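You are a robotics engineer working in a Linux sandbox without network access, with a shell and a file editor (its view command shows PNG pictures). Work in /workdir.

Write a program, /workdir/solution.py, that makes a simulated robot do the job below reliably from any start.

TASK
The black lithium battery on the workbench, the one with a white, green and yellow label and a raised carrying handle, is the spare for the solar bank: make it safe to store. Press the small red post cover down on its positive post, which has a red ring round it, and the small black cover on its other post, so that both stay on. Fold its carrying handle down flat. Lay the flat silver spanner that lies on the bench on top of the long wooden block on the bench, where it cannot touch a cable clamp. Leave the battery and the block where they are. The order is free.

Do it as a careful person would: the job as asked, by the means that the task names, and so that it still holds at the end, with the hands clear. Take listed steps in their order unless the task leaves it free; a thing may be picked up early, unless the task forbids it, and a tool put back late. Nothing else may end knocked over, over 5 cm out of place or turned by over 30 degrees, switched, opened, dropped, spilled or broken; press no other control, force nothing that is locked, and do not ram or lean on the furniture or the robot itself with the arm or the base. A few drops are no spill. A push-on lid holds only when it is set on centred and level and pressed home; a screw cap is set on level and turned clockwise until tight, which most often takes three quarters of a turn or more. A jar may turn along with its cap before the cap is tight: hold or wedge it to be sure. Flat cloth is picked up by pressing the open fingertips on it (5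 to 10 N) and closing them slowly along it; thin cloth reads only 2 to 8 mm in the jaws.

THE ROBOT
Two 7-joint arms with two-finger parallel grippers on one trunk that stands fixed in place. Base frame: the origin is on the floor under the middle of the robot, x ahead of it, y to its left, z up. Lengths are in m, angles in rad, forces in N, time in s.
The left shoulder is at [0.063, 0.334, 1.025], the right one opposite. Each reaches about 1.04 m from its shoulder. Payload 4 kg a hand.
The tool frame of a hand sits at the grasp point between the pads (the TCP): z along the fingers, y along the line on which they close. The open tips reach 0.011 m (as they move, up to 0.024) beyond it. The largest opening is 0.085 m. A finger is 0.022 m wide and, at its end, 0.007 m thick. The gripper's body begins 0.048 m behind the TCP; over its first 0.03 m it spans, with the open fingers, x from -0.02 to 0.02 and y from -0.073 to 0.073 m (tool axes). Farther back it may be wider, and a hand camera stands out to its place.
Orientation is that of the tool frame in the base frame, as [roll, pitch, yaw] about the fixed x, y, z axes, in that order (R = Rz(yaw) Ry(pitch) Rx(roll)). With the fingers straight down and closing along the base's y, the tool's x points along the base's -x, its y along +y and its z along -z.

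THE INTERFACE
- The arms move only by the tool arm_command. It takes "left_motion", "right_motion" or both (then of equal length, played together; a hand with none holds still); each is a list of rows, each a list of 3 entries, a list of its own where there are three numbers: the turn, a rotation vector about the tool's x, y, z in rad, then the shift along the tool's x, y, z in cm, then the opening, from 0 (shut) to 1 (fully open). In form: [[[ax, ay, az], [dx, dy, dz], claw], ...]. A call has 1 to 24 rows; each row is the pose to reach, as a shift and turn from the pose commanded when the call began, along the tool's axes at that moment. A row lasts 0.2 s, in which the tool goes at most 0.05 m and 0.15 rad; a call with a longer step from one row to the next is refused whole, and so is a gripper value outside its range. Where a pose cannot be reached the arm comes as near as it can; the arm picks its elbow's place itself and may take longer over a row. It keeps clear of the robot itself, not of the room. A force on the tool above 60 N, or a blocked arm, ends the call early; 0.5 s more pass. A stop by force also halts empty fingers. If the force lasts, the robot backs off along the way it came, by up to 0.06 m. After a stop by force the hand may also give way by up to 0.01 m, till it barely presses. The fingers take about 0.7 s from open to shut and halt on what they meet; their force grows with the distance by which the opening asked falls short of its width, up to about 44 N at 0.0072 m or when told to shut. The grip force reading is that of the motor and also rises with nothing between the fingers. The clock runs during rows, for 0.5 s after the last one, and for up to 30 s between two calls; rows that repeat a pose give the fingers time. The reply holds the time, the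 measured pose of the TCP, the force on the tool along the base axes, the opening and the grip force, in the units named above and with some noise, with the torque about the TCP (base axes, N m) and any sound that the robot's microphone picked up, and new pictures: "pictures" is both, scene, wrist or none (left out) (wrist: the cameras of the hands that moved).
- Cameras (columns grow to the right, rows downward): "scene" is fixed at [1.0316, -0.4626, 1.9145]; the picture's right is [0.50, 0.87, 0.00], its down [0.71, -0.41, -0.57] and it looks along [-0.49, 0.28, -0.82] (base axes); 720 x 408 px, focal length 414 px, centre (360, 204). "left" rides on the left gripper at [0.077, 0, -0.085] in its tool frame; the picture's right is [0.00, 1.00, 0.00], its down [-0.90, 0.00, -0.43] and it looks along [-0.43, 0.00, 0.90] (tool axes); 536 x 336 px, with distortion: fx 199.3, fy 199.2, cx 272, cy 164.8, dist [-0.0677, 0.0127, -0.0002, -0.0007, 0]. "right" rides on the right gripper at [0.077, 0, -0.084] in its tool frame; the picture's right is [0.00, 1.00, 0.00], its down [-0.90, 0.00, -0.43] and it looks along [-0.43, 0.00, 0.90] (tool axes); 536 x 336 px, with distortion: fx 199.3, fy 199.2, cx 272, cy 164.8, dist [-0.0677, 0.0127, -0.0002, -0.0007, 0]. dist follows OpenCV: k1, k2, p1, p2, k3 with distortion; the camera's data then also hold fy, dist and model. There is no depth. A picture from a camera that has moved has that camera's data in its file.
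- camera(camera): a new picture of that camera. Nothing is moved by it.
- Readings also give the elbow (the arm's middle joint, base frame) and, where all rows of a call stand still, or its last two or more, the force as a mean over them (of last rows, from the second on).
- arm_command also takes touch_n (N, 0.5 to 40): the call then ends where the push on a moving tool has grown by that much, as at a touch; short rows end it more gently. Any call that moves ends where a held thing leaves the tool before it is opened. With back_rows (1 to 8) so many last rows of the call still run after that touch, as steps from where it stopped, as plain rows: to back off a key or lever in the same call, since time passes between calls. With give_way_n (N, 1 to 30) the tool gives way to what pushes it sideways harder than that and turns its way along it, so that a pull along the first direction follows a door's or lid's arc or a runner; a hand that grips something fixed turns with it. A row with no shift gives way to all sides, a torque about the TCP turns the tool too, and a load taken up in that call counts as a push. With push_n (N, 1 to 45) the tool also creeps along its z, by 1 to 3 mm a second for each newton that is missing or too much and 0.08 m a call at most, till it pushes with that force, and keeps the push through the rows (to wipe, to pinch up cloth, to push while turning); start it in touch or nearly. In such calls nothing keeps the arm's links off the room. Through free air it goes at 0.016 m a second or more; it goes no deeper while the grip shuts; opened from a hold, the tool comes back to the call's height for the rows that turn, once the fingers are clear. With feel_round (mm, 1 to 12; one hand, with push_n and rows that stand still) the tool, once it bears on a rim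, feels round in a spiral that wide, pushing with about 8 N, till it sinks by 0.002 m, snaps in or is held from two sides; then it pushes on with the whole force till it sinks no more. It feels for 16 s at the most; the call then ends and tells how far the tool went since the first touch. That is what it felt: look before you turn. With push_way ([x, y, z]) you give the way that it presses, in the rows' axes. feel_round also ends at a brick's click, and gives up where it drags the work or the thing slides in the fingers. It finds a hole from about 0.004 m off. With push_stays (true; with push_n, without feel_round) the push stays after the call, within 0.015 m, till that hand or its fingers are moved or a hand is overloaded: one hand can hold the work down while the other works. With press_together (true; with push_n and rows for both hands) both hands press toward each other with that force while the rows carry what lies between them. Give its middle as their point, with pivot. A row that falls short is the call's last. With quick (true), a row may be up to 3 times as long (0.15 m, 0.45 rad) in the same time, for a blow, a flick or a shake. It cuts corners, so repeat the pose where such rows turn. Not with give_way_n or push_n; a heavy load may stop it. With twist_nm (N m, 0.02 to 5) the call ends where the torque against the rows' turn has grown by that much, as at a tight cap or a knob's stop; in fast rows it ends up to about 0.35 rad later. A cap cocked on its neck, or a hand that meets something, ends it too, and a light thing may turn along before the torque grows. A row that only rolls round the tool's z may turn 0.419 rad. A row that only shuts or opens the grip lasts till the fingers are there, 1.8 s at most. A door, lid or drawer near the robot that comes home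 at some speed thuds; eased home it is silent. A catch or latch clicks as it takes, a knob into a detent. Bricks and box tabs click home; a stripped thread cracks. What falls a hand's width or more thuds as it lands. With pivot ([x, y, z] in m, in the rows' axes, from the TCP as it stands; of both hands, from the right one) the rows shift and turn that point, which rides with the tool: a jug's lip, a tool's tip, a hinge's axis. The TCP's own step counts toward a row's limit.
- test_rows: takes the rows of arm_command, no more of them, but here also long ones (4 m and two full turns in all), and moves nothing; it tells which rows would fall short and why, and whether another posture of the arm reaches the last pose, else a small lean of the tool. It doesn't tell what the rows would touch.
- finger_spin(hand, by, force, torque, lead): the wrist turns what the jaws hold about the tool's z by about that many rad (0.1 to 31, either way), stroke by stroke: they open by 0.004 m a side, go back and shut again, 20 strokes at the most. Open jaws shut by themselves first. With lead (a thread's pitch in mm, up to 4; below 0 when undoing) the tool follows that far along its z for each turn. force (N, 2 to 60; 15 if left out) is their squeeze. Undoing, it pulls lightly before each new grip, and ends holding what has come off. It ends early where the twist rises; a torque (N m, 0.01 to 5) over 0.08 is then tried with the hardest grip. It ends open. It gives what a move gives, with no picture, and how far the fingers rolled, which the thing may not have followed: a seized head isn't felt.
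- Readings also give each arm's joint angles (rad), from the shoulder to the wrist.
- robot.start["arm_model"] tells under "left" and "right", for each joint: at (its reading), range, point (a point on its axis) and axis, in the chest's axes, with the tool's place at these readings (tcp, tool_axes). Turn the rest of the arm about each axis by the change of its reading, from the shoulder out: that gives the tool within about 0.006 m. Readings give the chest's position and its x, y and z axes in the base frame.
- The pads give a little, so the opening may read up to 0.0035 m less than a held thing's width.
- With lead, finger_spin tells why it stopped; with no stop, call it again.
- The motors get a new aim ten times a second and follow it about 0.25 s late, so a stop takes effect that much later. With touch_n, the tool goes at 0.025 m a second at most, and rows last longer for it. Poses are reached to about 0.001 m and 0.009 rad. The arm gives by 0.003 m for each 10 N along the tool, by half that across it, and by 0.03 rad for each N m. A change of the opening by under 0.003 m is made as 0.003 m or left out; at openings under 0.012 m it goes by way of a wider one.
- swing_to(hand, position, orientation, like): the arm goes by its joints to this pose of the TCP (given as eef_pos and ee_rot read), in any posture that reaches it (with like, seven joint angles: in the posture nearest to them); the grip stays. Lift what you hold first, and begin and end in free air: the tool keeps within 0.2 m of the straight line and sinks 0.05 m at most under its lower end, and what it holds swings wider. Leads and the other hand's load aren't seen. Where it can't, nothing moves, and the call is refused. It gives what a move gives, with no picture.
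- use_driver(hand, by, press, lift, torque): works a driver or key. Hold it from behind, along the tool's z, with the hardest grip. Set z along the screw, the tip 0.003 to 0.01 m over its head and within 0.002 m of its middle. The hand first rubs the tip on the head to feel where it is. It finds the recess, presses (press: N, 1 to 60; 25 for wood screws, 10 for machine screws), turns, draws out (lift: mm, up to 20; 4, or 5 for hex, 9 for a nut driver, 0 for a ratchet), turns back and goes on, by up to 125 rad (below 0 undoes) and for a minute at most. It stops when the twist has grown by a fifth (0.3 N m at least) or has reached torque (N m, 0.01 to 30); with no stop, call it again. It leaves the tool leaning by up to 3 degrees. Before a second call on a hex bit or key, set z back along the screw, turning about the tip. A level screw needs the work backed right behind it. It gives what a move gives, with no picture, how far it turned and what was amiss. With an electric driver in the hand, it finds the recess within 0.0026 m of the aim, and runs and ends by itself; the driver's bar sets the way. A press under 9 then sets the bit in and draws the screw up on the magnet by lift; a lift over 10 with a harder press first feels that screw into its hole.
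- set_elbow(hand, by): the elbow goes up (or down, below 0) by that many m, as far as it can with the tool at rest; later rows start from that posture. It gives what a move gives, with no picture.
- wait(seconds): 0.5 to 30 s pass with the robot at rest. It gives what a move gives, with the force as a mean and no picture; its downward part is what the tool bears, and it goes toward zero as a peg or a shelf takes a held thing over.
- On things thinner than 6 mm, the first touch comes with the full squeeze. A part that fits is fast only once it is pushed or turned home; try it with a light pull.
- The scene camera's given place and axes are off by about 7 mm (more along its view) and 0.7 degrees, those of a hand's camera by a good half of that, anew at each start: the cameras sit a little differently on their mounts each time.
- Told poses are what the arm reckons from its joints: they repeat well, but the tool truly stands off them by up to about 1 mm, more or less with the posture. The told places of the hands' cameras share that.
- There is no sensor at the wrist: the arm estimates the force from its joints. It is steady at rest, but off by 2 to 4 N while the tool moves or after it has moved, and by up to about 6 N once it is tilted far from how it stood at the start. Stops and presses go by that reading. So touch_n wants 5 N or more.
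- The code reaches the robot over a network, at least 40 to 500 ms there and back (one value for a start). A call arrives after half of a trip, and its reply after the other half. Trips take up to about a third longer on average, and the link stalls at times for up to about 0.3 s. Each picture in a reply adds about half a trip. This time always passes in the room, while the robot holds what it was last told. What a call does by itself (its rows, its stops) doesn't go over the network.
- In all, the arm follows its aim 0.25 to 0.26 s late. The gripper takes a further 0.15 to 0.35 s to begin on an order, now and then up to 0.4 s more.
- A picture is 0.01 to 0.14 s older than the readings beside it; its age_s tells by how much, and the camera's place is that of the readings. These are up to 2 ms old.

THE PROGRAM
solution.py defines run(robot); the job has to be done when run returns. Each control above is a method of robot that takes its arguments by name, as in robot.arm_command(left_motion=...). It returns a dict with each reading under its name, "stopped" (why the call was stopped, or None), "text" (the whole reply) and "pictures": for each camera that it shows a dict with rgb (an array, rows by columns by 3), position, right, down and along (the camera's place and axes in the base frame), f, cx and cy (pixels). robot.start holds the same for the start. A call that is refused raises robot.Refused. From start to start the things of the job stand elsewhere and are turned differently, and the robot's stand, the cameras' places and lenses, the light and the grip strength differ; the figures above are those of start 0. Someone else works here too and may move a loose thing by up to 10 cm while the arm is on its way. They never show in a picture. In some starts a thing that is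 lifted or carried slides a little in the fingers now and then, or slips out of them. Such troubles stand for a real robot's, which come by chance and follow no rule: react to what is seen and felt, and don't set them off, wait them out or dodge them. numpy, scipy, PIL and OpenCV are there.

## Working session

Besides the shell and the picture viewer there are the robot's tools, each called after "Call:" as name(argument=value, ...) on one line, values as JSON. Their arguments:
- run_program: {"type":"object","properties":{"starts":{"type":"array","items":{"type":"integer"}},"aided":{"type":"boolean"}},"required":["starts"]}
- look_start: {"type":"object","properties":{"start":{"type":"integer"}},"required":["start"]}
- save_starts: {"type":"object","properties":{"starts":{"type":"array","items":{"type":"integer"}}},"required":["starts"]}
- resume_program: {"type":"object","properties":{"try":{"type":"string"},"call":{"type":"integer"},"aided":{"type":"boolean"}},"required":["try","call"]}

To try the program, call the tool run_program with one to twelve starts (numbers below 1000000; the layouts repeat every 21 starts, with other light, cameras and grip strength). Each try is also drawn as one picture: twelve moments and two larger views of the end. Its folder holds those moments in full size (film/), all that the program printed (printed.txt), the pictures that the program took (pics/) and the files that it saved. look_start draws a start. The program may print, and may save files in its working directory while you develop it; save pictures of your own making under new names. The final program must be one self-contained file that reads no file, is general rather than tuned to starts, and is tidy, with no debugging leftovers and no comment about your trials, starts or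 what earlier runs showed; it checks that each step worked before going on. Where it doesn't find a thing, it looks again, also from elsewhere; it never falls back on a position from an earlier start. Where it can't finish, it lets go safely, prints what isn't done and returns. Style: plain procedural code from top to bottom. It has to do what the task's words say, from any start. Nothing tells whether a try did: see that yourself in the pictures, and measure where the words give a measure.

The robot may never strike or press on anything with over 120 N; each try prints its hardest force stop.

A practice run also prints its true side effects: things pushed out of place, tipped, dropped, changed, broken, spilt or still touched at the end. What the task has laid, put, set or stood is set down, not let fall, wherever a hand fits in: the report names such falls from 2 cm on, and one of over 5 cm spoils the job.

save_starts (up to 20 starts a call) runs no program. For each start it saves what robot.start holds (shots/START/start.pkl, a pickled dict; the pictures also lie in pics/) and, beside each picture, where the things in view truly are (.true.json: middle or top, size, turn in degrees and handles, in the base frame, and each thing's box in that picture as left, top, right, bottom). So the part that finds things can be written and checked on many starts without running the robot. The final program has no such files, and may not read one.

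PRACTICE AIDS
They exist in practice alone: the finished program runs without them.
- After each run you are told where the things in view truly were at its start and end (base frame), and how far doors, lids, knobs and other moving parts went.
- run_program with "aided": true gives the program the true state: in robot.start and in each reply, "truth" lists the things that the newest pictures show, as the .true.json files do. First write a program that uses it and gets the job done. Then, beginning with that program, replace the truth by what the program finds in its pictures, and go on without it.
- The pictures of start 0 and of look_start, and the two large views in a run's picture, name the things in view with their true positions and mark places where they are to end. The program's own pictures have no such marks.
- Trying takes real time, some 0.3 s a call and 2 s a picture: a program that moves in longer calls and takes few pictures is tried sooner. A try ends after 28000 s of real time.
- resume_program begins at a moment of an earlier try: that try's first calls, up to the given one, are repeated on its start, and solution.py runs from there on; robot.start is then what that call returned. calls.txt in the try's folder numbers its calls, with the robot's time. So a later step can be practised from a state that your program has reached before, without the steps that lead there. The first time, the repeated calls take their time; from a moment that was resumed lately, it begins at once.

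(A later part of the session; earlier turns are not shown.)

```bash
cd /workdir/dev; cat parts/3_find.py
```

```text
# ---------------------------------------------------------------- maps from above

def behind_battery(view, points):
    origin, points = local(WORLD["battery"], camera_pose(view)[0]), local(WORLD["battery"], points)
    below = BATTERY_SIZE[2] - points[..., 2:]
    hidden = np.zeros(points.shape[:-1], bool)
    for share in np.linspace(0, 1, 8):
        passed = points + np.clip(share * below / (origin[2] - points[..., 2:]), 0, 1) * (origin - points)
        hidden |= (abs(passed[..., :2]) < BATTERY_SIZE[:2] / 2 + 0.003).all(-1)
    return hidden & (below[..., 0] > 0)


def level_maps(views, height, step, middle, size):
    """Each picture laid out on a level plane, with a weight for how well it shows each point."""
    points = grid(middle, size, step, WORLD["bench"] + height)
    maps = []
    for view in views:
        values, seen = read(view, points)
        slants = slant(view, points)
        seen &= slants < 1.3
        if height < BATTERY_SIZE[2]:
            seen[seen] = ~behind_battery(view, points[seen])
        maps.append((values, seen / (1 + 2 * slants ** 2)))
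    return points, maps


def fused(maps, measure):
    return (sum(weight.T * measure(values).T for values, weight in maps) / (sum(weight.T for _, weight in maps) + 0.05)).T


def clear_views(views, point):
    point = np.array([point])
    return [view for view in views if read(view, point)[1][0] and not behind_battery(view, point)[0]
            and slant(view, point)[0] < 1.3]


def kernel_axes(reach, step, yaw):
    ticks = np.arange(-int(reach / step) - 1, int(reach / step) + 2) * step
    x, y = np.meshgrid(ticks, ticks, indexing="ij")
    return x * np.cos(yaw) + y * np.sin(yaw), y * np.cos(yaw) - x * np.sin(yaw)


def soft(depth, step):
    return np.clip(depth / step + 0.5, 0, 1)


def soft_box(a, b, length, width, step):
    return soft(length / 2 - abs(a), step) * soft(width / 2 - abs(b), step)


def mean_under(image, kernel):
    return cv2.filter2D(image.astype(np.float32), -1, (kernel / kernel.sum()).astype(np.float32), borderType=cv2.BORDER_CONSTANT)


def likeness(image, shape, support, floor):
    """The correlation of each neighbourhood with a shape; contrast below the floor counts for little."""
    share, mean = shape[support > 0].mean(), mean_under(image, support)
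    spread = np.sqrt(np.maximum(mean_under(image * image, support) - mean * mean, 0) + floor ** 2)
    return (mean_under(image, shape) - mean) * np.sqrt(share / (1 - share)) / spread


def standing_out(values, size):
    """The channels less their median over a neighbourhood."""
    raised = values - np.array([2.3, -1.5, -1.5])
    return raised - cv2.medianBlur(np.clip(raised * 72, 0, 255).round().astype(np.uint8), size) / 72


def peaks(scores, points, yaws, count, apart):
    """The best few (score, place) in maps of scores, one map for each yaw."""
    scores = np.array(scores)
    best, found = scores.max(0), []
    for _ in range(count):
        i, j = np.unravel_index(best.argmax(), best.shape)
        found.append((float(best[i, j]), np.r_[points[i, j, :2], yaws[scores[:, i, j].argmax()]]))
        best[np.linalg.norm(points - points[i, j], axis=-1) < apart] = -9
    return found


def edge_score(views, points, outward, reach, contrast, least):
    """The mean contrast across an outline; fewer points in view than the least lower it."""
    total, count = 0.0, 0
    for view in views:
        values, seen = read(view, np.array([points - reach * outward, points + reach * outward]))
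        total += np.tanh(contrast(values[0] - values[1]))[seen.all(0)].sum()
        count += seen.all(0).sum()
    return total / max(count, least)


# ---------------------------------------------------------------- finding the things

def post_outline(colour):
    """The edges of a post's top, collar and ring, and the mix of channels that each stands out in."""
    top = POST_TOPS[colour]
    parts = [(*circle(top, 0.008, 12), (1, 0, 0)), (*circle(top - [0, 0, 0.019], 0.0165, 24), (1.5, 0, 0))]
    if colour == "red":
        parts.append((*circle(top - [0, 0, 0.023], 0.021, 32), (0, 1, 1)))
    return parts


def marks_score(views, place, parts, reach):
    points, outward = (np.concatenate([part[k] for part in parts]) for k in (0, 1))
    mix = np.concatenate([np.tile(part[2], (len(part[0]), 1)) for part in parts])
    return edge_score(views, placed(place, points), outward @ turn_z(place[2]).T, reach,
                      lambda change: (change * mix).sum(1), 0.4 * len(points))


def fit_battery(views, place):
    parts = [(*rectangle(DISPLAY_MIDDLE, DISPLAY_SIZE, 0.003), (1.5, 0, 0))] + post_outline("red") + post_outline("black")
    for reach in (0.004, 0.0015):
        place, quality = climb(lambda guess: marks_score(views, guess, parts, reach), place, [reach, reach, 8 * reach])
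    return place, quality


def find_battery(views, middle, size):
    """A grey top with a bright display between two posts, one of them ringed with red."""
    step = 0.005
    points, maps = level_maps(views, BATTERY_SIZE[2], step, middle, size)
    grey = fused(maps, lambda values: np.clip((0.5 - values[..., 1]) / 0.25, 0, 1))
    spots = fused(maps, lambda values: np.clip(blur(values[..., 0], 0.7) - blur(values[..., 0], 5), -0.1, 0.7))
    red = fused(maps, lambda values: np.clip(values[..., 2] - 0.1, 0, 0.4))
    yaws, scores = np.radians(np.arange(0, 360, 5)), []
    for yaw in yaws:
        a, b = kernel_axes(0.19, step, yaw)
        display = soft_box(a - DISPLAY_MIDDLE[0], b - DISPLAY_MIDDLE[1], *DISPLAY_SIZE, step)
        plus, minus = (np.hypot(a - POST_TOPS[colour][0], b - POST_TOPS[colour][1]) for colour in ("red", "black"))
        marks = (mean_under(spots * grey, display) + mean_under(spots, np.minimum(plus, minus) < 0.014)
                 + mean_under(red, plus < 0.025) - mean_under(red, minus < 0.025))
        scores.append(marks * mean_under(grey, soft_box(a, b, 0.15, 0.30, step)))
    match, place = peaks(scores, points, yaws, 1, 0.1)[0]
    place, quality = fit_battery(views, place)
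    print("  battery", place.round(4), "%.2f %.2f" % (match, quality))  # DEV
    return place if match > 0.45 and quality > 0.25 else None


def handle_angle(views):
    """The handle's angle from flat: where the outline of its bar and legs shows best."""
    angles, scores = np.radians(np.arange(0, 96, 4)), []
    for angle in angles:
        leg = HANDLE_LENGTH * np.array([-np.cos(angle), 0, np.sin(angle)])
        half = np.array([0, HANDLE_SPAN / 2, 0])
        rods = [(leg - 0.8 * half, leg + 0.8 * half, 24), (0.3 * leg + half, 0.8 * leg + half, 6), (0.3 * leg - half, 0.8 * leg - half, 6)]
        core = placed(WORLD["battery"], HANDLE_PIVOT + np.concatenate([np.linspace(*rod) for rod in rods]))
        along = np.concatenate([np.tile(end - start, (count, 1)) for start, end, count in rods]) @ turn_z(WORLD["battery"][2]).T
        score = 0
        for view in views:
            across = np.cross(along, core - camera_pose(view)[0])
            across /= np.linalg.norm(across, axis=1, keepdims=True)
            sides = [edge_score([view], core + HANDLE_RADIUS * way, way, 0.0015, lambda change: -4 * change[:, 0], len(core))
                     for way in (across, -across)]
            score += sum(sides) + min(sides)
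        scores.append(score / len(views))
    print("  handle", np.round(scores, 2))  # DEV
    return angles[np.argmax(scores)]


def cover_contrast(view, colour, middle, axis, reach):
    """How a cover's colour stands out at points round its outline, and which of them are in view."""
    sight = middle - camera_pose(view)[0]
    reach = max(reach, 1.5 * np.linalg.norm(sight) / view["f"])
    sight /= np.linalg.norm(sight)
    axis = axis * np.sign(sight @ axis + 1e-9)
    across = np.cross(sight, axis + [1e-4, 2e-4, 0])
    across /= np.linalg.norm(across)
    along = np.cross(across, sight)
    angles = (np.arange(32)[:, None] + 0.5) * np.pi / 16
    c, s = np.cos(angles), np.sin(angles)
    rim = middle + COVER_RADIUS * (c * across + s * np.cross(across, axis)) + np.sign(s) * axis * COVER_HEIGHT / 2
    outward = c * across * max(sight @ axis, 0.05) + s * along
    outward /= np.linalg.norm(outward, axis=1, keepdims=True)
    values, seen = read(view, np.array([rim - reach * outward, rim + reach * outward]))
    mix = (0, 0, 2.5) if colour == "red" else (-2, -1.5, 0)
    return np.tanh((values[0] - values[1]) @ mix), seen.all(0)


def fit_cover(views, colour, place, base=0.0):
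    def score(spot, reach):
        middle = np.r_[spot, WORLD["bench"] + base + COVER_HEIGHT / 2]
        parts = [cover_contrast(view, colour, middle, UP[:3], reach) for view in views]
        return sum(contrast[seen].sum() for contrast, seen in parts) / max(sum(seen.sum() for _, seen in parts), 24)

    spot = place[:2]
    for reach in (0.004, 0.0012):
        spot, quality = climb(lambda guess: score(guess, reach), spot, [reach, reach])
    return np.r_[spot, 0], quality


def find_cover(views, colour, middle, size, base=0.0):
    """A small round spot of the cover's colour, all by itself."""
    def coloured(values):
        change = standing_out(values, 25)
        if colour == "red":
            return np.clip((change[..., 2] - 0.1) / 0.4, 0, 1)
        return np.clip(-(change[..., 0] + change[..., 1] / 2) / 0.5, 0, 1) * np.clip(-change[..., 1] / 0.25, 0, 1)

    step = 0.003
    points, maps = level_maps(views, base + COVER_HEIGHT / 2, step, middle, size)
    radius = np.hypot(*kernel_axes(0.04, step, 0))
    scores = likeness(fused(maps, coloured), soft(0.014 - radius, step), radius < 0.04, 0.1)
    found = []
    for match, place in peaks([scores], points, [0], 3, 0.04):
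        place, quality = fit_cover(clear_views(views, np.r_[place[:2], points[0, 0, 2]]), colour, place, base)
        remoteness = max(np.linalg.norm(place[:2] - WORLD["battery"][:2]) - 0.55, 0)
        found.append((match * quality - remoteness, place))
    score, place = max(found, key=lambda entry: entry[0])
    print("  cover", colour, place.round(4), np.round([f[0] for f in found], 2))  # DEV
    return place if score > 0.55 else None


def spanner_shape(a, b, step):
    ring = soft(0.0025 - abs(np.hypot(a + 0.075, b) - 0.009), step)
    fork = soft(0.0145 - np.hypot(a - 0.071, b), step) * (1 - soft_box(a - 0.083, b, 0.03, 0.013, step))
    return np.max([soft_box(a + 0.003, b, 0.128, SPANNER_WIDTH, step), ring, fork], 0)


def find_spanner(views, middle, size, base=0.0):
    """The spanner's shape in something colourless that is not much darker than the wood."""
    def steel(values):
        change = standing_out(values, 17)
        return np.clip(-change[..., 1], -0.05, 0.45) * np.clip((change[..., 0] + 0.7) / 0.4, 0, 1)

    step = 0.003
    points, maps = level_maps(views, base + SPANNER_HEIGHT / 2, step, middle, size)
    image = fused(maps, steel).astype(np.float32)
    yaws, scores = np.radians(np.arange(0, 180, 4)), []
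    for yaw in yaws:
        a, b = kernel_axes(0.115, step, yaw)
        either_way = (spanner_shape(a, b, step) + spanner_shape(-a, b, step)) / 2
        scores.append(likeness(image, either_way, soft_box(a, b, 0.21, 0.045, step), 0.04))
    around = grid((0, 0), (0.2, 0.04), 0.002, 0)
    shape = spanner_shape(around[..., 0], around[..., 1], step)
    shape = (shape - shape.mean()) / shape.std()

    def score(place):
        cells = (placed(place, around) - points[0, 0])[..., 1::-1] / step
        patch = cv2.remap(image, cells.astype(np.float32), None, cv2.INTER_LINEAR)
        return (patch * shape).mean() / np.hypot(patch.std(), 0.04)

    fits = [climb(score, place + [0, 0, turn], [0.004, 0.004, 0.03])
            for _, place in peaks(scores, points, yaws, 3, 0.06) for turn in (0, np.pi)]
    place, quality = max(fits, key=lambda fit: fit[1])
    print("  spanner", place.round(4), np.round([f[1] for f in fits], 2))  # DEV
    return place if quality > 0.75 else None


def agreement(maps):
    """How well the fine detail of the pictures agrees: high where the surface lies in the maps' plane."""
    details = np.array([(weight > 0) * grain(values, 3) for values, weight in maps])
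    count = sum(weight > 0 for _, weight in maps)
    return (details.sum(0) ** 2 - (details ** 2).sum(0)) / (count * (count - 1) + 0.5)


def edge_tensor(values):
    slopes = np.gradient(values * [1, 1.5, 1.5], axis=(0, 1))
    tensor = np.dstack([(slopes[i] * slopes[j]).sum(2) for i, j in ((0, 0), (0, 1), (1, 1))])
    return tensor / (tensor[..., :1] + tensor[..., 2:] + 0.08 ** 2)


def fit_block(views, place):
    points, outward = rectangle(np.array([0, 0, BLOCK_SIZE[2]]), BLOCK_SIZE, 0.005)

    def score(guess):
        return edge_score(views, placed(guess, points), outward @ turn_z(guess[2]).T, 0.0025,
                          lambda change: 4 * np.linalg.norm(change, axis=1), 0.5 * len(points))

    return climb(score, place, [0.0025, 0.0025, 0.025])


def find_block(views, middle, size):
    """A wooden rectangle on which the pictures agree at the block's height rather than at the bench's."""
    step = 0.004
    points, maps = level_maps(views, BLOCK_SIZE[2], step, middle, size)
    wooden = fused(maps, lambda values: np.clip(values[..., 1] / 0.3, 0, 1) * np.clip((0.6 - values[..., 2]) / 0.2, 0, 1))
    raised = wooden * (agreement(maps) - 0.5 * agreement(level_maps(views, 0, step, middle, size)[1]) + 0.3)
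    edges = fused(maps, edge_tensor)
    yaws, scores = np.radians(np.arange(0, 180, 3)), []
    for yaw in yaws:
        a, b = kernel_axes(0.135, step, yaw)
        c, s = np.cos(yaw), np.sin(yaw)
        top, inner, outer = (soft_box(a, b, *(BLOCK_SIZE[:2] + extra), step) for extra in (0, -0.02, 0.04))
        ends = mean_under(edges @ [c * c, 2 * c * s, s * s], soft_box(abs(a) - BLOCK_SIZE[0] / 2, b, step, 0.08, step))
        sides = mean_under(edges @ [s * s, -2 * c * s, c * c], soft_box(a, abs(b) - BLOCK_SIZE[1] / 2, 0.19, step, step))
        scores.append(np.sqrt(np.maximum(ends * sides, 0)) - 0.5 * mean_under(edges @ [1, 0, 1] + 1 - wooden, inner)
                      + 0.7 * (mean_under(raised, top) - mean_under(raised, outer - top)))
    (match, place), second = peaks(scores, points, yaws, 2, 0.12)
    place, quality = fit_block(views, place)
    print("  block", place.round(4), "%.2f %.2f / %.2f" % (match, quality, second[0]))  # DEV
    return place if match > 0.42 else None


def find(name, views, middle=WORK_MIDDLE, size=WORK_SIZE):
    """Looks for a thing in part of the pictures and notes its place; tells whether it was there."""
    if name in POST_TOPS:
        place = find_cover(views, name, middle, size)
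    else:
        place = {"battery": find_battery, "block": find_block, "spanner": find_spanner}[name](views, middle, size)
    if place is not None:
        WORLD[name] = place
    return place is not None
```

```bash
cd /workdir/dev; cat parts/4_move.py parts/5_job.py
```

```text
# ---------------------------------------------------------------- reach and room

def tool_axes(poses):
    poses = np.asarray(poses)
    turns = Rotation.from_euler("yz", (poses[..., [4, 3]] * [-1, 1]).reshape(-1, 2)).as_matrix()
    return (turns * [1, -1, -1]).reshape(poses.shape[:-1] + (3, 3))


def pose_for(point, yaw, lean, grip=(0, 0, 0.02)):
    """The pose that brings a point of the tool frame, the grip, to a point in the room."""
    poses = np.stack(np.broadcast_arrays(*point, yaw, lean), -1).astype(float)
    poses[..., :3] -= tool_axes(poses) @ grip
    return poses


def facing(hand, point):
    return np.arctan2(point[1] - SHOULDERS[hand][1], point[0] - SHOULDERS[hand][0])


def wrists(hand, poses):
    return poses[..., :3] - WRIST_TO_TCP * tool_axes(poses)[..., 2] - SHOULDERS[hand]


def within_reach(hand, poses):
    """The poses, drawn level toward the shoulder as far as is needed."""
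    poses = np.array(poses, float)
    wrist = wrists(hand, poses)
    allowed = np.sqrt(np.maximum(ARM_SPAN ** 2 - wrist[..., 2:] ** 2, 0.04))
    poses[..., :2] -= wrist[..., :2] * np.maximum(1 - allowed / np.linalg.norm(wrist[..., :2], axis=-1, keepdims=True), 0)
    return poses


def clearance(poses, balls):
    """The least gap between the balls and the battery or the block, at each pose."""
    middles = poses[..., None, :3] + balls[:, :3] @ np.swapaxes(tool_axes(poses), -1, -2)
    boxes = [(WORLD[name], size) for name, size in (("battery", BATTERY_SIZE), ("block", BLOCK_SIZE)) if name in WORLD]
    if not WORLD["handle flat"]:
        boxes.append((WORLD["battery"], np.array([0.07, HANDLE_SPAN + 0.02, HANDLE_PIVOT[2] + HANDLE_LENGTH + HANDLE_RADIUS])))
    gaps = [np.linalg.norm(np.maximum(abs(local(place, middles) - [0, 0, size[2] / 2]) - size / 2, 0), axis=-1) for place, size in boxes]
    return (np.min(gaps, 0) - balls[:, 3]).min(-1)


def easiest_pose(hand, point, yaws, lean, balls, shunned=()):
    """(cost, pose) for bringing the fingertips down to a point at the best of the yaws."""
    turns = wrapped(np.asarray(yaws) - facing(hand, point))
    poses = pose_for(point, facing(hand, point) + turns, lean)
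    rises = np.linspace(0, max(WORLD["bench"] + 0.22 - point[2], 0.02), 6)
    room = clearance(within_reach(hand, poses[:, None] + rises[:, None] * UP), balls).min(1)
    spare = ARM_SPAN - np.linalg.norm(wrists(hand, poses + 0.035 * UP), axis=-1)
    cost = 0.1 * abs(turns) + 40 * np.maximum(0.025 - room, 0) + 15 * np.maximum(0.02 - spare, 0) + 0.5 * max(lean, -1.6 * lean)
    for yaw in shunned:
        cost += np.maximum(1 - abs(wrapped(poses[:, 3] - yaw, np.pi)), 0)
    cost[(abs(turns) > WRIST_TURN) | (room < 0.003) | (spare < 0)] = np.inf
    return cost.min(), poses[cost.argmin()]


def plan(source, source_yaws, target, target_yaws, shunned=()):
    """A hand and its poses at two points, with the same lean at both so that what it carries stays level; None if there is none."""
    options = []
    for hand in SIDES:
        for lean in (0, 0.15, 0.3, 0.45, 0.6, -0.15, -0.3, -0.4):
            first_cost, first = easiest_pose(hand, source, source_yaws, lean, np.vstack([FINGER_BALLS, BODY_BALLS]), shunned)
            second_cost, second = easiest_pose(hand, target, target_yaws, lean, BODY_BALLS)
            options.append((first_cost + second_cost + 0.3 * np.linalg.norm(source - SHOULDERS[hand]), hand, first, second))
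    best = min(options, key=lambda option: option[0])
    print("  plan %.2f" % best[0], best[1], best[2].round(2), best[3].round(2))  # DEV
    return best[1:] if np.isfinite(best[0]) else None


# ---------------------------------------------------------------- moving

def measured(hand):
    """The hand's pose as it is read, with the yaw and lean that it was told."""
    return np.r_[READINGS[hand + "_eef_pos"], AIMS[hand][3:]]


def measured_axes(hand):
    return Rotation.from_euler("xyz", READINGS[hand + "_ee_rot"]).as_matrix()


def lowest_tip(hand):
    lean = AIMS[hand][4]
    return measured(hand)[2] - tip_reach(READINGS[hand + "_opening"]) * np.cos(lean) - 0.011 * abs(np.sin(lean))


def send(robot, hand, turns, shifts, **options):
    """One call through turns and shifts (tool axes), with rows put in where a step is long. Tells whether it ran to its end."""
    rows, last = [], np.zeros(6)
    for goal in np.hstack([turns, shifts]):
        count = int(max(np.linalg.norm((goal - last)[:3]) / 0.14, np.linalg.norm((goal - last)[3:]) / 0.048)) + 1
        rows += [[row[:3].tolist(), (100 * row[3:]).tolist(), CLAWS[hand]] for row in line(last, goal, count)]
        last = goal
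    READINGS.update(robot.arm_command(**{hand + "_motion": rows[:24]}, **options))
    return not READINGS["stopped"]


def stay(robot, hand, count, **options):
    return send(robot, hand, np.zeros((count, 3)), np.zeros((count, 3)), **options)


def line(start, goal, count):
    return np.linspace(start, goal, count + 1)[1:]


def move(robot, hand, goal, step=0.035, **options):
    """Goes straight to a pose. Tells whether it got there without being stopped."""
    start = measured(hand)
    count = int(max(np.linalg.norm(goal[:3] - start[:3]) / step, np.linalg.norm(goal[3:] - start[3:]) / 0.1)) + 1
    path = within_reach(hand, line(start, goal, count))
    for poses in np.array_split(path, (count + 19) // 20):
        axes = measured_axes(hand)
        turns = Rotation.from_matrix(axes.T @ tool_axes(poses)).as_rotvec()
        shifts = (poses[:, :3] - measured(hand)[:3]) @ axes
        if not send(robot, hand, turns, shifts, **options):
            nearest = np.linalg.norm(tool_axes(poses) - measured_axes(hand), axis=(1, 2)).argmin()
            AIMS[hand] = np.r_[measured(hand)[:3], poses[nearest, 3:]]
            return False
        AIMS[hand] = poses[-1]
    return True


def centre(robot, hand, spot):
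    """Nudges the hand level till it stands over a spot."""
    for _ in range(3):
        miss = np.r_[spot[:2] - measured(hand)[:2], 0]
        if not 0.0005 < np.linalg.norm(miss) < 0.01:
            return
        send(robot, hand, np.zeros((2, 3)), np.tile(miss @ measured_axes(hand), (2, 1)))


def rise(robot, hand, height, step=0.02, **options):
    """Goes straight up, or down if the height is negative."""
    count = min(int(abs(height) / step) + 1, 24)
    arrived = send(robot, hand, np.zeros((count, 3)), line(np.zeros(3), height * measured_axes(hand)[2], count), **options)
    AIMS[hand] = measured(hand)
    return arrived


def set_claw(robot, hand, claw):
    CLAWS[hand] = claw
    stay(robot, hand, 5)


def swing(robot, hand, pose):
    """Goes by the joints, into the posture with the elbow up and the wrist untwisted."""
    turn = facing(hand, pose)
    like = [-SIDES[hand] * turn, 0.2, 0, 1.0, 0, 1.8, 0]
    READINGS.update(robot.swing_to(hand=hand, position=pose[:3].tolist(), like=like,
                                   orientation=Rotation.from_matrix(tool_axes(pose)).as_euler("xyz").tolist()))
    AIMS[hand] = pose


def resting_pose(hand):
    return np.array([0.42, SIDES[hand] * 0.56, WORLD["bench"] + 0.38, 0, 0.2])


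def raised(pose, z):
    return pose + max(z - pose[2], 0) * UP


def park(robot, hand):
    if not np.array_equal(AIMS[hand], resting_pose(hand)):
        move(robot, hand, raised(AIMS[hand], WORLD["bench"] + 0.33))
        move(robot, hand, resting_pose(hand))
        swing(robot, hand, resting_pose(hand))


def travel(robot, hand, goal, load=np.zeros((0, 4))):
    """Goes up, across at the lowest height that is clear, and down with care; the other hand gets out of the way first."""
    park(robot, "left" if hand == "right" else "right")
    start, balls = AIMS[hand], np.vstack([FINGER_BALLS, BODY_BALLS, load])
    for z in WORLD["bench"] + np.arange(0.10, 0.34, 0.02):
        if clearance(within_reach(hand, line(raised(start, z), raised(goal, z), 40)), balls).min() > 0.03:
            break
    z = max(z, min(start[2], goal[2]))
    corners = [raised(start, z), raised(goal, z)]
    if not all(move(robot, hand, corner) for corner in corners if abs(corner - AIMS[hand]).max() > 0.002):
        return False
    return goal[2] > z - 0.002 or move(robot, hand, goal, touch_n=12)


def look(robot, hand):
    stay(robot, hand, 1, pictures="wrist")
    return make_view(hand, READINGS)


# ---------------------------------------------------------------- looking round

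def survey(robot, forward=0.0):
    """Pictures of the whole bench from both hands, with the cameras turned every way."""
    views = []
    for hand, side in SIDES.items():
        park(robot, "left" if hand == "right" else "right")
        move(robot, hand, raised(AIMS[hand], WORLD["bench"] + 0.33))
        set_claw(robot, hand, 1.0)
        for x, y, height, yaw, lean in ((0.48, 0.58, 0.38, 0, 0.3), (0.54, 0.42, 0.34, np.pi / 2, 0.1), (0.48, 0.32, 0.39, 0, 0.3),
                                        (0.46, 0.08, 0.40, 0, 0.3), (0.54, 0.35, 0.34, -np.pi / 2, 0)):
            move(robot, hand, np.array([x + forward, side * y, WORLD["bench"] + height, side * yaw, lean]))
            views.append(look(robot, hand))
    return views


def look_round(robot, spot, height=0.28):
    """Three pictures from above a spot, taken by the nearer hand."""
    hand = "left" if spot[1] > 0 else "right"
    views = []
    for ahead, aside in ((-0.10, -0.09), (-0.02, 0), (-0.10, 0.09)):
        point = (max(spot[0] + ahead, 0.3), spot[1] + aside, WORLD["bench"] + height)
        travel(robot, hand, within_reach(hand, pose_for(point, 0, 0.25)))
        set_claw(robot, hand, 1.0)
        views.append(look(robot, hand))
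    return views


def search(robot, name):
    """Looks for a thing again: round where it was last seen, then over the whole bench from two rows of places."""
    if name in WORLD and find(name, look_round(robot, WORLD[name], 0.36 if name == "battery" else 0.3), WORLD[name], (0.5, 0.5)):
        return True
    return any(find(name, survey(robot, forward)) for forward in (0.07, -0.07))


# ---------------------------------------------------------------- the handle

def battery_still_there(view):
    """Fits the battery to a close picture; tells whether it stands where it was known to."""
    place, quality = fit_battery([view], WORLD["battery"])
    print("  battery close", ((place - WORLD["battery"]) * 1000).round(1), "%.2f" % quality)  # DEV
    if quality < 0.2 or np.linalg.norm(place[:2] - WORLD["battery"][:2]) > 0.008:
        return False
    WORLD["battery"] = place
    return True


def fold_handle(robot):
    """Pushes the bar over with the shut fingers and presses it down, away from the display and its button."""
    for _ in range(4):
        place = WORLD["battery"]
        behind, over = placed(place, [[0.02, 0, 0.226], HANDLE_PIVOT + [0.002 - HANDLE_LENGTH, 0, 0.03]])
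        yaws = [place[2], place[2] + np.pi]
        WORLD["handle flat"], was_flat = True, WORLD["handle flat"]
        chosen = plan(behind, yaws, over, yaws)
        WORLD["handle flat"] = was_flat
        if chosen is None:
            return False
        hand, (yaw, lean) = chosen[0], chosen[1][3:]
        tips = (0, 0, tip_reach(0))
        travel(robot, hand, pose_for(behind, yaw, lean, tips) + 0.06 * UP)
        set_claw(robot, hand, 0.0)
        if not battery_still_there(look(robot, hand)):
            if not search(robot, "battery"):
                return False
            continue
        if move(robot, hand, pose_for(behind, yaw, lean, tips), touch_n=10):
            move(robot, hand, pose_for(over, yaw, lean, tips), step=0.005, touch_n=12)
            rise(robot, hand, -0.032, step=0.003, touch_n=8)
        print("  handle touch %.4f" % (lowest_tip(hand) - WORLD["bench"]))  # DEV
        move(robot, hand, raised(AIMS[hand], WORLD["bench"] + 0.31))
        views = [look(robot, hand)]
        move(robot, hand, pose_for(placed(place, [0, 0, 0.29]) - [0.09, 0, 0], yaw, lean))
        views.append(look(robot, hand))
        WORLD["handle flat"] = handle_angle(views) < 0.2
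        if WORLD["handle flat"]:
            return True
    return False


# ---------------------------------------------------------------- picking up

def holds(hand, width):
    return abs(READINGS[hand + "_opening"] - width) < 0.005


def pick_up(robot, name, hand, pose):
    """Comes down over a thing, looking on the way, feels for the bench and shuts on it.
    Returns the thing's middle in the tool frame, or None if the hand is still empty."""
    width, height, gap, claw = ((SPANNER_WIDTH, SPANNER_HEIGHT, 0.001, 0.42) if name == "spanner"
                                else (2 * COVER_RADIUS, COVER_HEIGHT, 0.004, 0.6))
    yaw, lean = pose[3:]
    if not travel(robot, hand, pose + 0.12 * UP):
        return None
    set_claw(robot, hand, claw)
    expected = WORLD[name]
    for above in (0.12, 0.035):
        if not move(robot, hand, pose + above * UP, touch_n=10):
            return None
        view = look(robot, hand)
        if name == "spanner":
            there = find(name, [view], WORLD[name], (0.3, 0.3))
            yaw += wrapped(WORLD[name][2] - yaw, np.pi)
        else:
            place, quality = fit_cover([view], name, WORLD[name])
            print("  close", place.round(4), "%.2f" % quality)  # DEV
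            there = quality > 0.7
            if there:
                WORLD[name] = place
        if not there or np.linalg.norm(WORLD[name][:2] - expected[:2]) > 0.012:
            return None
        pose = pose_for(placed(WORLD[name], [0, 0, height / 2]), yaw, lean)
    if abs(yaw - AIMS[hand][3]) > 0.2:
        return None
    move(robot, hand, pose + 0.035 * UP)
    centre(robot, hand, pose)
    touched = not rise(robot, hand, WORLD["bench"] - 0.008 - lowest_tip(hand), step=0.004, touch_n=6)
    floor = lowest_tip(hand)
    print("  touch", touched, "%.4f" % floor, (measured(hand) - pose).round(4))  # DEV
    if not touched or abs(floor - WORLD["bench"]) > 0.006:
        return None
    WORLD["felt bench"] = floor
    rise(robot, hand, gap + tip_reach(width) - tip_reach(READINGS[hand + "_opening"]))
    set_claw(robot, hand, 0.0)
    if not holds(hand, width):
        set_claw(robot, hand, claw)
        return None
    grip = (np.r_[WORLD[name][:2], floor + height / 2] - measured(hand)[:3]) @ tool_axes(AIMS[hand])
    print("  grip", grip.round(4))  # DEV
    look(robot, hand)  # DEV
    return grip * [1, 0, 1]


# ---------------------------------------------------------------- the spanner

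def spanner_on_block(views):
    """Tells whether the pictures show the spanner with both ends on the block's top."""
    place = find_spanner(views, WORLD["block"], (0.3, 0.3), BLOCK_SIZE[2])
    if place is None:
        return False
    ends = local(WORLD["block"], placed(place, [[side * (SPANNER_LENGTH / 2 - 0.008), 0, 0] for side in (-1, 1)]))
    print("  ends", ends[:, :2].round(3).tolist())  # DEV
    return bool((abs(ends[:, :2]) < BLOCK_SIZE[:2] / 2 - [0, 0.01]).all())


def lay_on_block(robot, hand, pose, grip):
    yaw, lean = pose[3:]
    views = []
    for aside in (0.07, -0.07):
        above = pose_for(placed(WORLD["block"], [0, aside, 0.22]) - 0.03 * turn_z(yaw)[:, 0], yaw, lean, grip)
        if not travel(robot, hand, within_reach(hand, above), SPANNER_BALLS):
            return False
        views.append(look(robot, hand))
        hide(views[-1], views[-1]["free"], [grip + (x, y, z) for x in (-0.1, 0.1) for y in (-0.017, 0.017) for z in (-0.005, 0.005)])
    find("block", views, WORLD["block"], (0.4, 0.4))
    yaw += wrapped(WORLD["block"][2] - yaw, np.pi)
    lying = pose_for(np.r_[WORLD["block"][:2], WORLD["felt bench"] + BLOCK_SIZE[2] + SPANNER_HEIGHT / 2], yaw, lean, grip)
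    if not travel(robot, hand, lying + 0.04 * UP, SPANNER_BALLS):
        return False
    look(robot, hand)
    touched = not move(robot, hand, lying - 0.008 * UP, step=0.004, touch_n=6)
    print("  laid", touched, (measured(hand) - lying).round(4))  # DEV
    if not touched or not holds(hand, SPANNER_WIDTH):
        return False
    rise(robot, hand, 0.001)
    set_claw(robot, hand, 0.35)
    move(robot, hand, AIMS[hand] + 0.12 * UP, step=0.02)
    return spanner_on_block([look(robot, hand)])


def move_spanner(robot):
    for _ in range(4):
        spanner, block = WORLD["spanner"], WORLD["block"]
        chosen = plan(placed(spanner, [0, 0, 0.003]), [spanner[2], spanner[2] + np.pi],
                      placed(block, [0, 0, BLOCK_SIZE[2] + 0.003]), [block[2], block[2] + np.pi])
        if chosen is None:
            return False
        hand, source, target = chosen
        grip = pick_up(robot, "spanner", hand, source)
        if grip is not None and lay_on_block(robot, hand, target, grip):
            return True
        if holds(hand, SPANNER_WIDTH):
            return False
        if not search(robot, "spanner"):
            return False
    return False


# ---------------------------------------------------------------- the covers

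def press_on_post(robot, colour, hand, pose, grip):
    yaw, lean = pose[3:]
    top = placed(WORLD["battery"], POST_TOPS[colour])
    aside = -0.04 * np.array([np.cos(yaw), np.sin(yaw), 0])
    if not travel(robot, hand, within_reach(hand, pose_for(top + aside + [0, 0, 0.035], yaw, lean, grip))):
        return False
    view = look(robot, hand)
    if not battery_still_there(view):
        return False
    place, quality = climb(lambda spot: marks_score([view], np.r_[spot, WORLD["battery"][2]], post_outline(colour), 0.001),
                           WORLD["battery"][:2], [0.001, 0.001])
    print("  post", ((place - WORLD["battery"][:2]) * 1000).round(1), "%.2f" % quality)  # DEV
    top = placed(np.r_[place, WORLD["battery"][2]], POST_TOPS[colour])
    seated = pose_for(np.r_[top[:2], WORLD["felt bench"] + COVER_SEAT + COVER_HEIGHT / 2], yaw, lean, grip)
    move(robot, hand, raised(seated, AIMS[hand][2]), step=0.02)
    move(robot, hand, seated + 0.023 * UP, step=0.01)
    centre(robot, hand, seated)
    look(robot, hand)
    print("  over", (measured(hand) - seated).round(4), top.round(4))  # DEV
    rise(robot, hand, seated[2] - 0.002 - measured(hand)[2], step=0.002, touch_n=5)
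    print("  first touch", (measured(hand) - seated).round(4), READINGS[hand + "_ft_force"])  # DEV
    if measured(hand)[2] - seated[2] > 0.008:
        stay(robot, hand, 4, push_n=12, feel_round=4, push_way=(-measured_axes(hand)[2]).tolist())
        print("  felt", (measured(hand) - seated).round(4), READINGS[hand + "_ft_force"])  # DEV
    if "snap" not in READINGS["text"]:
        rise(robot, hand, -0.014, step=0.002, touch_n=24)
    print("  pressed", (measured(hand) - seated).round(4), READINGS[hand + "_ft_force"])  # DEV
    look(robot, hand)
    print("  after", (measured(hand) - seated).round(4), READINGS[hand + "_ft_force"])  # DEV
    set_claw(robot, hand, 0.45)
    rise(robot, hand, 0.04, step=0.01)
    look(robot, hand)  # DEV
    set_claw(robot, hand, 0.0)
    corner = (-0.011 * np.sign(lean), 0, tip_reach(0))
    pressing = pose_for(np.r_[top[:2], WORLD["felt bench"] + COVER_SEAT + COVER_HEIGHT], yaw, lean, corner)
    move(robot, hand, pressing + 0.012 * UP, step=0.01)
    move(robot, hand, pressing - 0.015 * UP, step=0.003, touch_n=20)
    excess = measured(hand)[2] - pressing[2]
    print("  top %.4f" % excess, READINGS[hand + "_ft_force"])  # DEV
    move(robot, hand, pressing + 0.04 * UP, step=0.02)
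    return abs(excess) < 0.003


def cover_post(robot, colour):
    yaws = np.radians(np.arange(0, 360, 10))
    for _ in range(4):
        chosen = plan(placed(WORLD[colour], [0, 0, COVER_HEIGHT / 2]), yaws, placed(WORLD["battery"], POST_TOPS[colour]), yaws)
        if chosen is None:
            return False
        hand, source, target = chosen
        grip = pick_up(robot, colour, hand, source)
        if grip is not None and press_on_post(robot, colour, hand, target, grip):
            return True
        if holds(hand, 2 * COVER_RADIUS):
            return False
        if not search(robot, colour):
            return False
    return False


# ---------------------------------------------------------------- the job

def run(robot):
    WORLD.clear()
    WORLD.update({"bench": 0.82, "handle flat": False})
    READINGS.update(robot.start)
    for hand in SIDES:
        MOUNTS[hand], CLAWS[hand] = np.zeros(6), 1.0
    views = [make_view(hand, robot.start) for hand in SIDES]
    for hand in SIDES:
        swing(robot, hand, resting_pose(hand))
    views += survey(robot)
    calibrate(views)
    print("  bench %.4f" % WORLD["bench"])  # DEV
    for name in ("battery", "block", "spanner", "red", "black"):
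        if not find(name, views) and not search(robot, name):
            print("not found", name)
            return
    print("handle", fold_handle(robot))
    print("spanner", move_spanner(robot))
    print("red", cover_post(robot, "red"))
    print("black", cover_post(robot, "black"))
    for hand in SIDES:
        park(robot, hand)
```

```bash
cd /workdir; ls runs | tail -12; ls runs/010_start30 | head -20; cat dev/wrap.py; cat dev/o.sh; cat dev/env.py; cat dev/build.py; cat dev/show.py; cat dev/t13.py
```

```text
007_start41
008_start29
009_start21
009_start29
010_start22
010_start23
010_start24
010_start30
010_start32
010_start33
010_start38
010_start39
calls.txt
film
film.png
log.pkl
out.txt
pics
printed.txt
solution.py


# DEV WRAPPER
import pickle as _pickle, traceback as _tb, builtins as _b, sys as _sys
_run = run
_LOG = []
_OUT = []
def print(*a):
    _OUT.append("[%d] " % len(_LOG) + " ".join(map(str, a)))
    if not str(a[0]).startswith(" "): _b.print(*a)
class _Robot:
    def __init__(self, robot):
        self._r = robot; self.start = robot.start; self.Refused = robot.Refused
    def __getattr__(self, name):
        def call(**kw):
            r = getattr(self._r, name)(**kw)
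            f = _sys._getframe(1); st = []
            while f: st.append(f.f_code.co_name); f = f.f_back
            _LOG.append(dict(call=name, kw=kw, r=dict(r), stack=st, aims={h: a.copy() for h, a in AIMS.items()}, world=dict(WORLD), mounts=dict(MOUNTS)))
            s = r.get("stopped")
            if s and "as much as was asked" not in s: print("  STOP", s[:200])
            for l in r["text"].split("\n"):
                if not l.startswith(("left_", "right_", "chest", "time", "stopped", "left joints", "right joints")) and l.strip(): print("  TEXT", l[:200])
            return r
        return call
def run(robot):
    try:
        _run(_Robot(robot))
    except Exception:
        print(_tb.format_exc()[-600:])
    _pickle.dump(dict(start=dict(robot.start), log=_LOG), open("log.pkl", "wb"))
    open("out.txt", "w").write("\n".join(_OUT) + "\n")
#!/bin/bash
# usage: o.sh run from to
awk -v a=$2 -v b=$3 '/^\[[0-9]+\]/{n=substr($1,2)+0} n>=a && n<=b' /workdir/runs/$1/out.txt | grep -v "^ \|handle \[" | sed 's/  */ /g; s/ 0\. 0\. \]/]/; s/; the commanded pose.*//' | cut -c1-170
import sys,glob,pickle,time,numpy as np
sys.path.insert(0,'/workdir/dev')
from mont import mont
exec(''.join(open(f).read() for f in sorted(glob.glob('/workdir/dev/parts/*.py'))))
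np.set_printoptions(precision=4,suppress=True,linewidth=200)
def loadlog(d):
    return pickle.load(open(glob.glob('/workdir/runs/'+d)[0]+'/log.pkl','rb'))
def hand_of(e):
    return e['kw'].get('hand') or ('left' if 'left_motion' in e['kw'] else 'right')
def restore(e):
    WORLD.clear(); WORLD.update(e['world']); MOUNTS.update(e['mounts'])
def view_of(e):
    restore(e); return make_view(hand_of(e),e['r'])
def truth(e):
    return {t['name']:t for t in e['r'].get('truth') or []}
import sys,glob
src=''.join(open(f).read() for f in sorted(glob.glob('/workdir/dev/parts/*.py')))
if sys.argv[1]=='dev':
    src+=open('/workdir/dev/wrap.py').read()
else:
    src=''.join(l for l in src.splitlines(True) if not l.rstrip().endswith('# DEV'))
compile(src,'solution.py','exec')
open('/workdir/solution.py','w').write(src)
print(len(src.splitlines()),'lines')
from env import *
L=loadlog(sys.argv[1])['log']
crop=len(sys.argv)>3
ims=[]
sel=[]
for a in sys.argv[2].split(','):
    sel+=list(range(int(a.split('-')[0]),int(a.split('-')[-1])+1))
for i in sel:
    if i>=len(L): break
    e=L[i]; h=hand_of(e)
    if e['r'].get('pictures') and h in e['r']['pictures']:
        im=e['r']['pictures'][h]['rgb'][...,::-1].copy()
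        if crop: im=cv2.resize((255*(im[100:260,192:352]/255.)**0.6).astype(np.uint8),None,fx=2.5,fy=2.5,interpolation=cv2.INTER_CUBIC)
        cv2.putText(im,str(i),(4,16),0,0.6,(0,255,255),2); ims.append(im)
        print(i,e['stack'][2],{k[:5]:(t['centre'],t.get('tilt')) for k,t in truth(e).items() if 'cover' in k or k=='spanner'})
mont(ims,4 if crop else 3)
from env import *
# in-hand pose of carried things from the truth, call by call
for d in sys.argv[1:]:
    L=loadlog(d)['log']; last=None
    for i,e in enumerate(L):
        if e['call']!='arm_command': continue
        h=hand_of(e); r=e['r']; o=r[h+'_opening']
        if e['kw'][h+'_motion'][-1][2]!=0 or ('left the tool' not in str(r['stopped']) and o<0.005 and last is None): last=None; continue
        A=Rotation.from_euler('xyz',r[h+'_ee_rot']).as_matrix()
        best=None
        for k,t in truth(e).items():
            if 'cover' in k or k=='spanner':
                l=(np.array(t['centre'])-r[h+'_eef_pos'])@A
                if best is None or np.linalg.norm(l)<np.linalg.norm(best[1]): best=(k,l,t)
        if best is None: continue
        k,l,t=best
        cur=np.r_[l*1000,t['tilt']/2]
        if last is None or abs(cur-last).max()>1.6:
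            print(d[-2:],i,k[:5],e['stack'][1][:6],e['stack'][2][:8],np.round(l*1000,1),'tilt',t['tilt'],'open',o,'F',r[h+'_finger_force'],'z',r[h+'_eef_pos'][2],'obj',t['centre'],'t',r['time_s'],'LEFT' if 'left the tool' in str(r['stopped']) else '')
            last=cur
        if o<0.005: last=None
```

```bash
cd /workdir; for s in 23 30 38 39; do echo == $s; grep -n "left the tool" -B4 -A1 runs/010_start$s/out.txt | cut -c1-200; done
```

```text
== 23
15-[51]   spanner [ 0.481  -0.1203  4.7646] [0.83 0.91 0.83 0.91 0.83 0.91]
16-[56]   touch True 0.8201 [ 0.0005 -0.0008 -0.0016  0.      0.    ]
17-[58]   grip [-0.0001 -0.      0.022 ]
18-[65]   block [ 0.6253 -0.3322  1.6289] 0.61 0.81 / 0.17
19:[69]   STOP stopped in row 4 (right hand): the held thing left the tool; the commanded pose is now the measured one
20-[69]   laid True [0.0002 0.0006 0.0275 0.     0.    ]
== 30
14-[49]   spanner [ 0.4434 -0.1346  2.5621] [0.88 0.84 0.88 0.84 0.88 0.84]
15-[51]   spanner [ 0.443  -0.1346  2.5662] [0.88 0.84 0.88 0.84 0.88 0.84]
16-[53]   touch True 0.8201 [-0.0007  0.0001 -0.0013  0.      0.    ]
17-[55]   grip [ 0.0005 -0.0001  0.0219]
18:[57]   STOP stopped in row 3 (right hand): the held thing left the tool; the commanded pose is now the measured one
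19-[66]   spanner [ 0.4448 -0.1352  2.5606] [0.84 0.82 0.46 0.46 0.51 0.5 ]
--
26-[88]   spanner [ 0.4618 -0.189   2.5468] [0.91 0.84 0.91 0.84 0.91 0.84]
27-[93]   touch True 0.8202 [ 0.0001  0.0002 -0.0012  0.      0.    ]
28-[95]   grip [0.     0.0003 0.0218]
29-[101]   block [ 0.5606 -0.4395  1.7061] 0.62 0.77 / 0.25
30:[102]   STOP stopped in row 4 (right hand): the held thing left the tool; the commanded pose is now the measured one
31-[102]   TEXT heard: thud
== 38
14-[49]   spanner [0.3835 0.0283 4.6027] [0.83 0.91 0.83 0.91 0.83 0.91]
15-[51]   spanner [0.3839 0.0284 4.6016] [0.82 0.91 0.49 0.48 0.82 0.91]
16-[53]   touch True 0.8216 [-0.0002  0.0005 -0.0027  0.      0.    ]
17-[55]   grip [-0.0005  0.0001  0.0221]
18:[58]   STOP stopped in row 6 (right hand): the held thing left the tool; the commanded pose is now the measured one
19-[58]   TEXT heard: thud
--
22-[77]   spanner [ 0.411  -0.0438  4.2987] [0.82 0.92 0.57 0.55 0.82 0.92]
23-[79]   spanner [ 0.4111 -0.0441  4.2969] [0.83 0.92 0.83 0.92 0.83 0.92]
24-[84]   touch True 0.8216 [ 0.0002 -0.0001 -0.0027  0.      0.    ]
25-[86]   grip [-0.0003 -0.      0.0225]
26:[88]   STOP stopped in row 3 (right hand): the held thing left the tool; the commanded pose is now the measured one
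27-[97]   spanner [ 0.4092 -0.0418  4.3886] [0.81 0.89 0.56 0.55 0.49 0.48]
--
56-[159]   close [0.4814 0.7005 0.    ] 0.85
57-[161]   close [0.4818 0.701  0.    ] 0.79
58-[163]   touch True 0.8201 [ 0.0007  0.0001 -0.0156  0.      0.    ]
59-[165]   grip [-0.0004 -0.0007  0.0152]
60:[168]   STOP stopped in row 13 (left hand): the held thing left the tool; the commanded pose is now the measured one
61-[177]   cover black [0.6602 0.7879 0.    ] [0.3  0.27 0.23]
== 39
15-[51]   spanner [ 0.6668 -0.1988  3.2529] [0.82 0.9  0.54 0.53 0.65 0.57]
16-[53]   touch True 0.8197 [-0.0009 -0.0005 -0.0012  0.      0.    ]
17-[55]   grip [0.0005 0.     0.0222]
18-[61]   block [ 0.5614 -0.3655  0.7506] 0.70 0.86 / 0.19
19:[62]   STOP stopped in row 5 (right hand): the held thing left the tool; the commanded pose is now the measured one
20-[71]   spanner [ 0.5508 -0.3743  3.9274] [0.69 0.75 0.66 0.66 0.6  0.58]
```

```bash
cd /workdir/dev; python3 t13.py 010_start23 010_start30 010_start38 010_start39 010_start22 | cut -c1-210; cat ../runs/010_start30/printed.txt; cat ../runs/010_start39/printed.txt;  sed -n 50,64p ../runs/010_start39/calls.txt | cut -c1-200
```

```text
23 57 spann stay set_claw [ 0.6  0.  21.1] tilt 0 open 0.0132 F 36.5 z 0.8451 obj [0.481, -0.121, 0.824] t 134.9 
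23 68 spann move lay_on_b [-0.6 -3.5 49.6] tilt 0 open 0.0 F 29.9 z 0.9106 obj [0.629, -0.331, 0.861] t 151.1 LEFT
23 118 red p stay set_claw [-2.4 -0.2 16.1] tilt 0 open 0.024 F 36.9 z 0.8481 obj [0.59, -0.12, 0.832] t 251.7 
23 150 black stay set_claw [-2.1  0.9 16.4] tilt 0 open 0.0252 F 37.1 z 0.8484 obj [0.58, 0.449, 0.832] t 311.6 
23 160 black rise press_on [-1.2  0.3 16.5] tilt 6 open 0.024 F 36.4 z 1.0265 obj [0.503, 0.279, 1.01] t 326.7 
23 161 black rise press_on [-0.4  0.1 15.9] tilt 2 open 0.024 F 36.4 z 1.0239 obj [0.504, 0.279, 1.008] t 329.0 
30 54 spann stay set_claw [-0.8  0.  21. ] tilt 0 open 0.0129 F 42.1 z 0.845 obj [0.442, -0.134, 0.824] t 138.8 
30 56 spann move <genexpr [-0.7 -1.1 98.8] tilt 0 open 0.0 F 33.7 z 0.9218 obj [0.443, -0.134, 0.823] t 141.5 LEFT
30 94 spann stay set_claw [ 0.3  0.2 21. ] tilt 0 open 0.0129 F 41.7 z 0.845 obj [0.462, -0.189, 0.824] t 214.9 
30 101 spann move <genexpr [  6.1 -63.9 149.2] tilt 180 open 0.0 F 33.4 z 0.9722 obj [0.641, -0.425, 0.823] t 228.0 LEFT
30 157 red p stay set_claw [-3.6 -0.5 15.5] tilt 0 open 0.0255 F 42.1 z 0.8475 obj [0.539, -0.021, 0.832] t 354.3 
30 186 black stay set_claw [-3.  -0.5 16.9] tilt 0 open 0.0255 F 42.2 z 0.8483 obj [0.531, 0.549, 0.832] t 429.7 
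38 54 spann stay set_claw [-0.8  1.2 22.7] tilt 0 open 0.0131 F 40.7 z 0.8467 obj [0.385, 0.028, 0.824] t 134.2 
38 57 spann move <genexpr [ 22.7 -28.1 141.7] tilt 0 open 0.0 F 32.9 z 0.9646 obj [0.412, -0.044, 0.823] t 138.2 LEFT
38 85 spann stay set_claw [ 1.2  0.2 23.1] tilt 0 open 0.0128 F 40.9 z 0.8471 obj [0.412, -0.043, 0.824] t 194.0 
38 87 spann move <genexpr [  3.6  -1.  101.1] tilt 0 open 0.0 F 32.9 z 0.9241 obj [0.412, -0.04, 0.823] t 196.4 LEFT
38 106 spann stay set_claw [ 0.4  0.6 22.7] tilt 0 open 0.0131 F 40.6 z 0.8467 obj [0.412, -0.041, 0.824] t 232.4 
38 109 spann move <genexpr [ 2.7  1.3 23.1] tilt 0 open 0.0128 F 41.0 z 1.0661 obj [0.522, -0.355, 1.043] t 238.7 
38 134 red p stay set_claw [-3.3 -0.4 21.9] tilt 0 open 0.0243 F 40.5 z 0.8509 obj [0.49, 0.129, 0.832] t 287.9 
38 164 black stay set_claw [-2.9 -0.4 15.3] tilt 0 open 0.0256 F 41.2 z 0.8473 obj [0.48, 0.699, 0.832] t 350.1 
38 167 black move <genexpr [ -9.4 -63.3  62.3] tilt 0 open 0.0 F 33.6 z 1.0843 obj [0.436, 0.336, 1.022] t 356.6 LEFT
39 54 spann stay set_claw [ 1.7 -0.6 20.9] tilt 0 open 0.013 F 32.2 z 0.8449 obj [0.668, -0.198, 0.824] t 134.9 
39 61 spann move <genexpr [ 3.8 -3.6 80.3] tilt 0 open 0.0 F 24.1 z 0.9413 obj [0.561, -0.36, 0.861] t 145.6 LEFT
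39 140 red p stay set_claw [-1.4 -0.6 15.6] tilt 0 open 0.0241 F 32.2 z 0.8476 obj [0.64, -0.121, 0.832] t 307.5 
39 178 black stay set_claw [-2.1  1.  15.1] tilt 0 open 0.0252 F 31.8 z 0.8471 obj [0.63, 0.448, 0.832] t 382.0 
22 85 spann stay set_claw [ 0.8 -0.2 20.5] tilt 0 open 0.0127 F 40.7 z 0.8445 obj [0.588, -0.202, 0.824] t 195.4 
22 108 red p stay set_claw [-0.9  0.5 16.5] tilt 0 open 0.024 F 40.9 z 0.8485 obj [0.64, -0.12, 0.832] t 238.6 
22 142 black stay set_claw [-2.2  0.2 15.5] tilt 0 open 0.0256 F 41.3 z 0.8475 obj [0.631, 0.45, 0.832] t 307.4 
22 155 black stay press_on [-4.7 -0.2 14.3] tilt 23 open 0.0252 F 40.6 z 1.0303 obj [0.538, 0.342, 1.016] t 338.0 
22 156 black rise press_on [-2.4  0.4 14.2] tilt 2 open 0.024 F 40.8 z 1.0222 obj [0.54, 0.34, 1.008] t 340.3 
handle True
spanner False
red True
black True
handle True
spanner False
red True
black True
50 126.2 s arm_command
51 127.2 s arm_command
52 128.5 s arm_command
53 131.6 s arm_command
54 132.6 s arm_command
55 134.9 s arm_command
56 135.8 s arm_command
57 137.3 s arm_command
58 139.6 s arm_command
59 140.6 s arm_command
60 142.2 s arm_command
61 143.2 s arm_command
62 145.6 s arm_command
63 148.0 s arm_command
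64 150.7 s arm_command
```

```bash
cd /workdir/runs; ls; grep -l "left the tool" */printed.txt */out.txt 2>/dev/null; for d in 00[4-7]*; do echo "$d: $(tail -n 3 $d/printed.txt | tr '\n' '|' | cut -c1-160)"; done | head -40
```

```text
003_start8
004_start8
005_start0
005_start11
006_start21
006_start22
006_start23
006_start24
006_start25
006_start26
006_start27
006_start28
006_start29
006_start30
006_start31
006_start32
007_start33
007_start34
007_start35
007_start36
007_start37
007_start38
007_start39
007_start40
007_start41
008_start29
009_start21
009_start29
010_start22
010_start23
010_start24
010_start30
010_start32
010_start33
010_start38
010_start39
010_start23/out.txt
010_start30/out.txt
010_start38/out.txt
010_start39/out.txt
004_start8: chest axes: [[1.0, 0.0, 0.0], [0.0, 1.0, 0.0], [0.0, 0.0, 1.0]]|left move [0.47 0.3  1.13] err [-0.3 -0.2  0.3] rot [0.002 0.    0.007] None [0.0, 0.2, -0.4] 0.
005_start0: right move [ 0.5  -0.3   1.17] err [-0.7  1.1 -0.4] rot [-0.001 -0.004  0.001] None [0.8, 0.4, 0.7] 0.0853 [-0.586, 0.433, -0.92, 1.087, 0.152, 1.721, 1.323]|ri
005_start11: right move [ 0.5  -0.3   1.17] err [0.5 1.3 0.7] rot [ 0.001  0.004 -0.001] None [0.8, -1.0, 2.3] 0.0852 [-0.585, 0.447, -0.935, 1.072, 0.164, 1.733, 1.309]|rig
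006_start21: 
006_start22: 
006_start23: 
006_start24: 
006_start25: 
006_start26: 
006_start27: 
006_start28: 
006_start29: 
006_start30: 
006_start31: 
006_start32: 
007_start33: 
007_start34: 
007_start35: 
007_start36: 
007_start37: 
007_start38: 
007_start39: 
007_start40: 
007_start41: 
```

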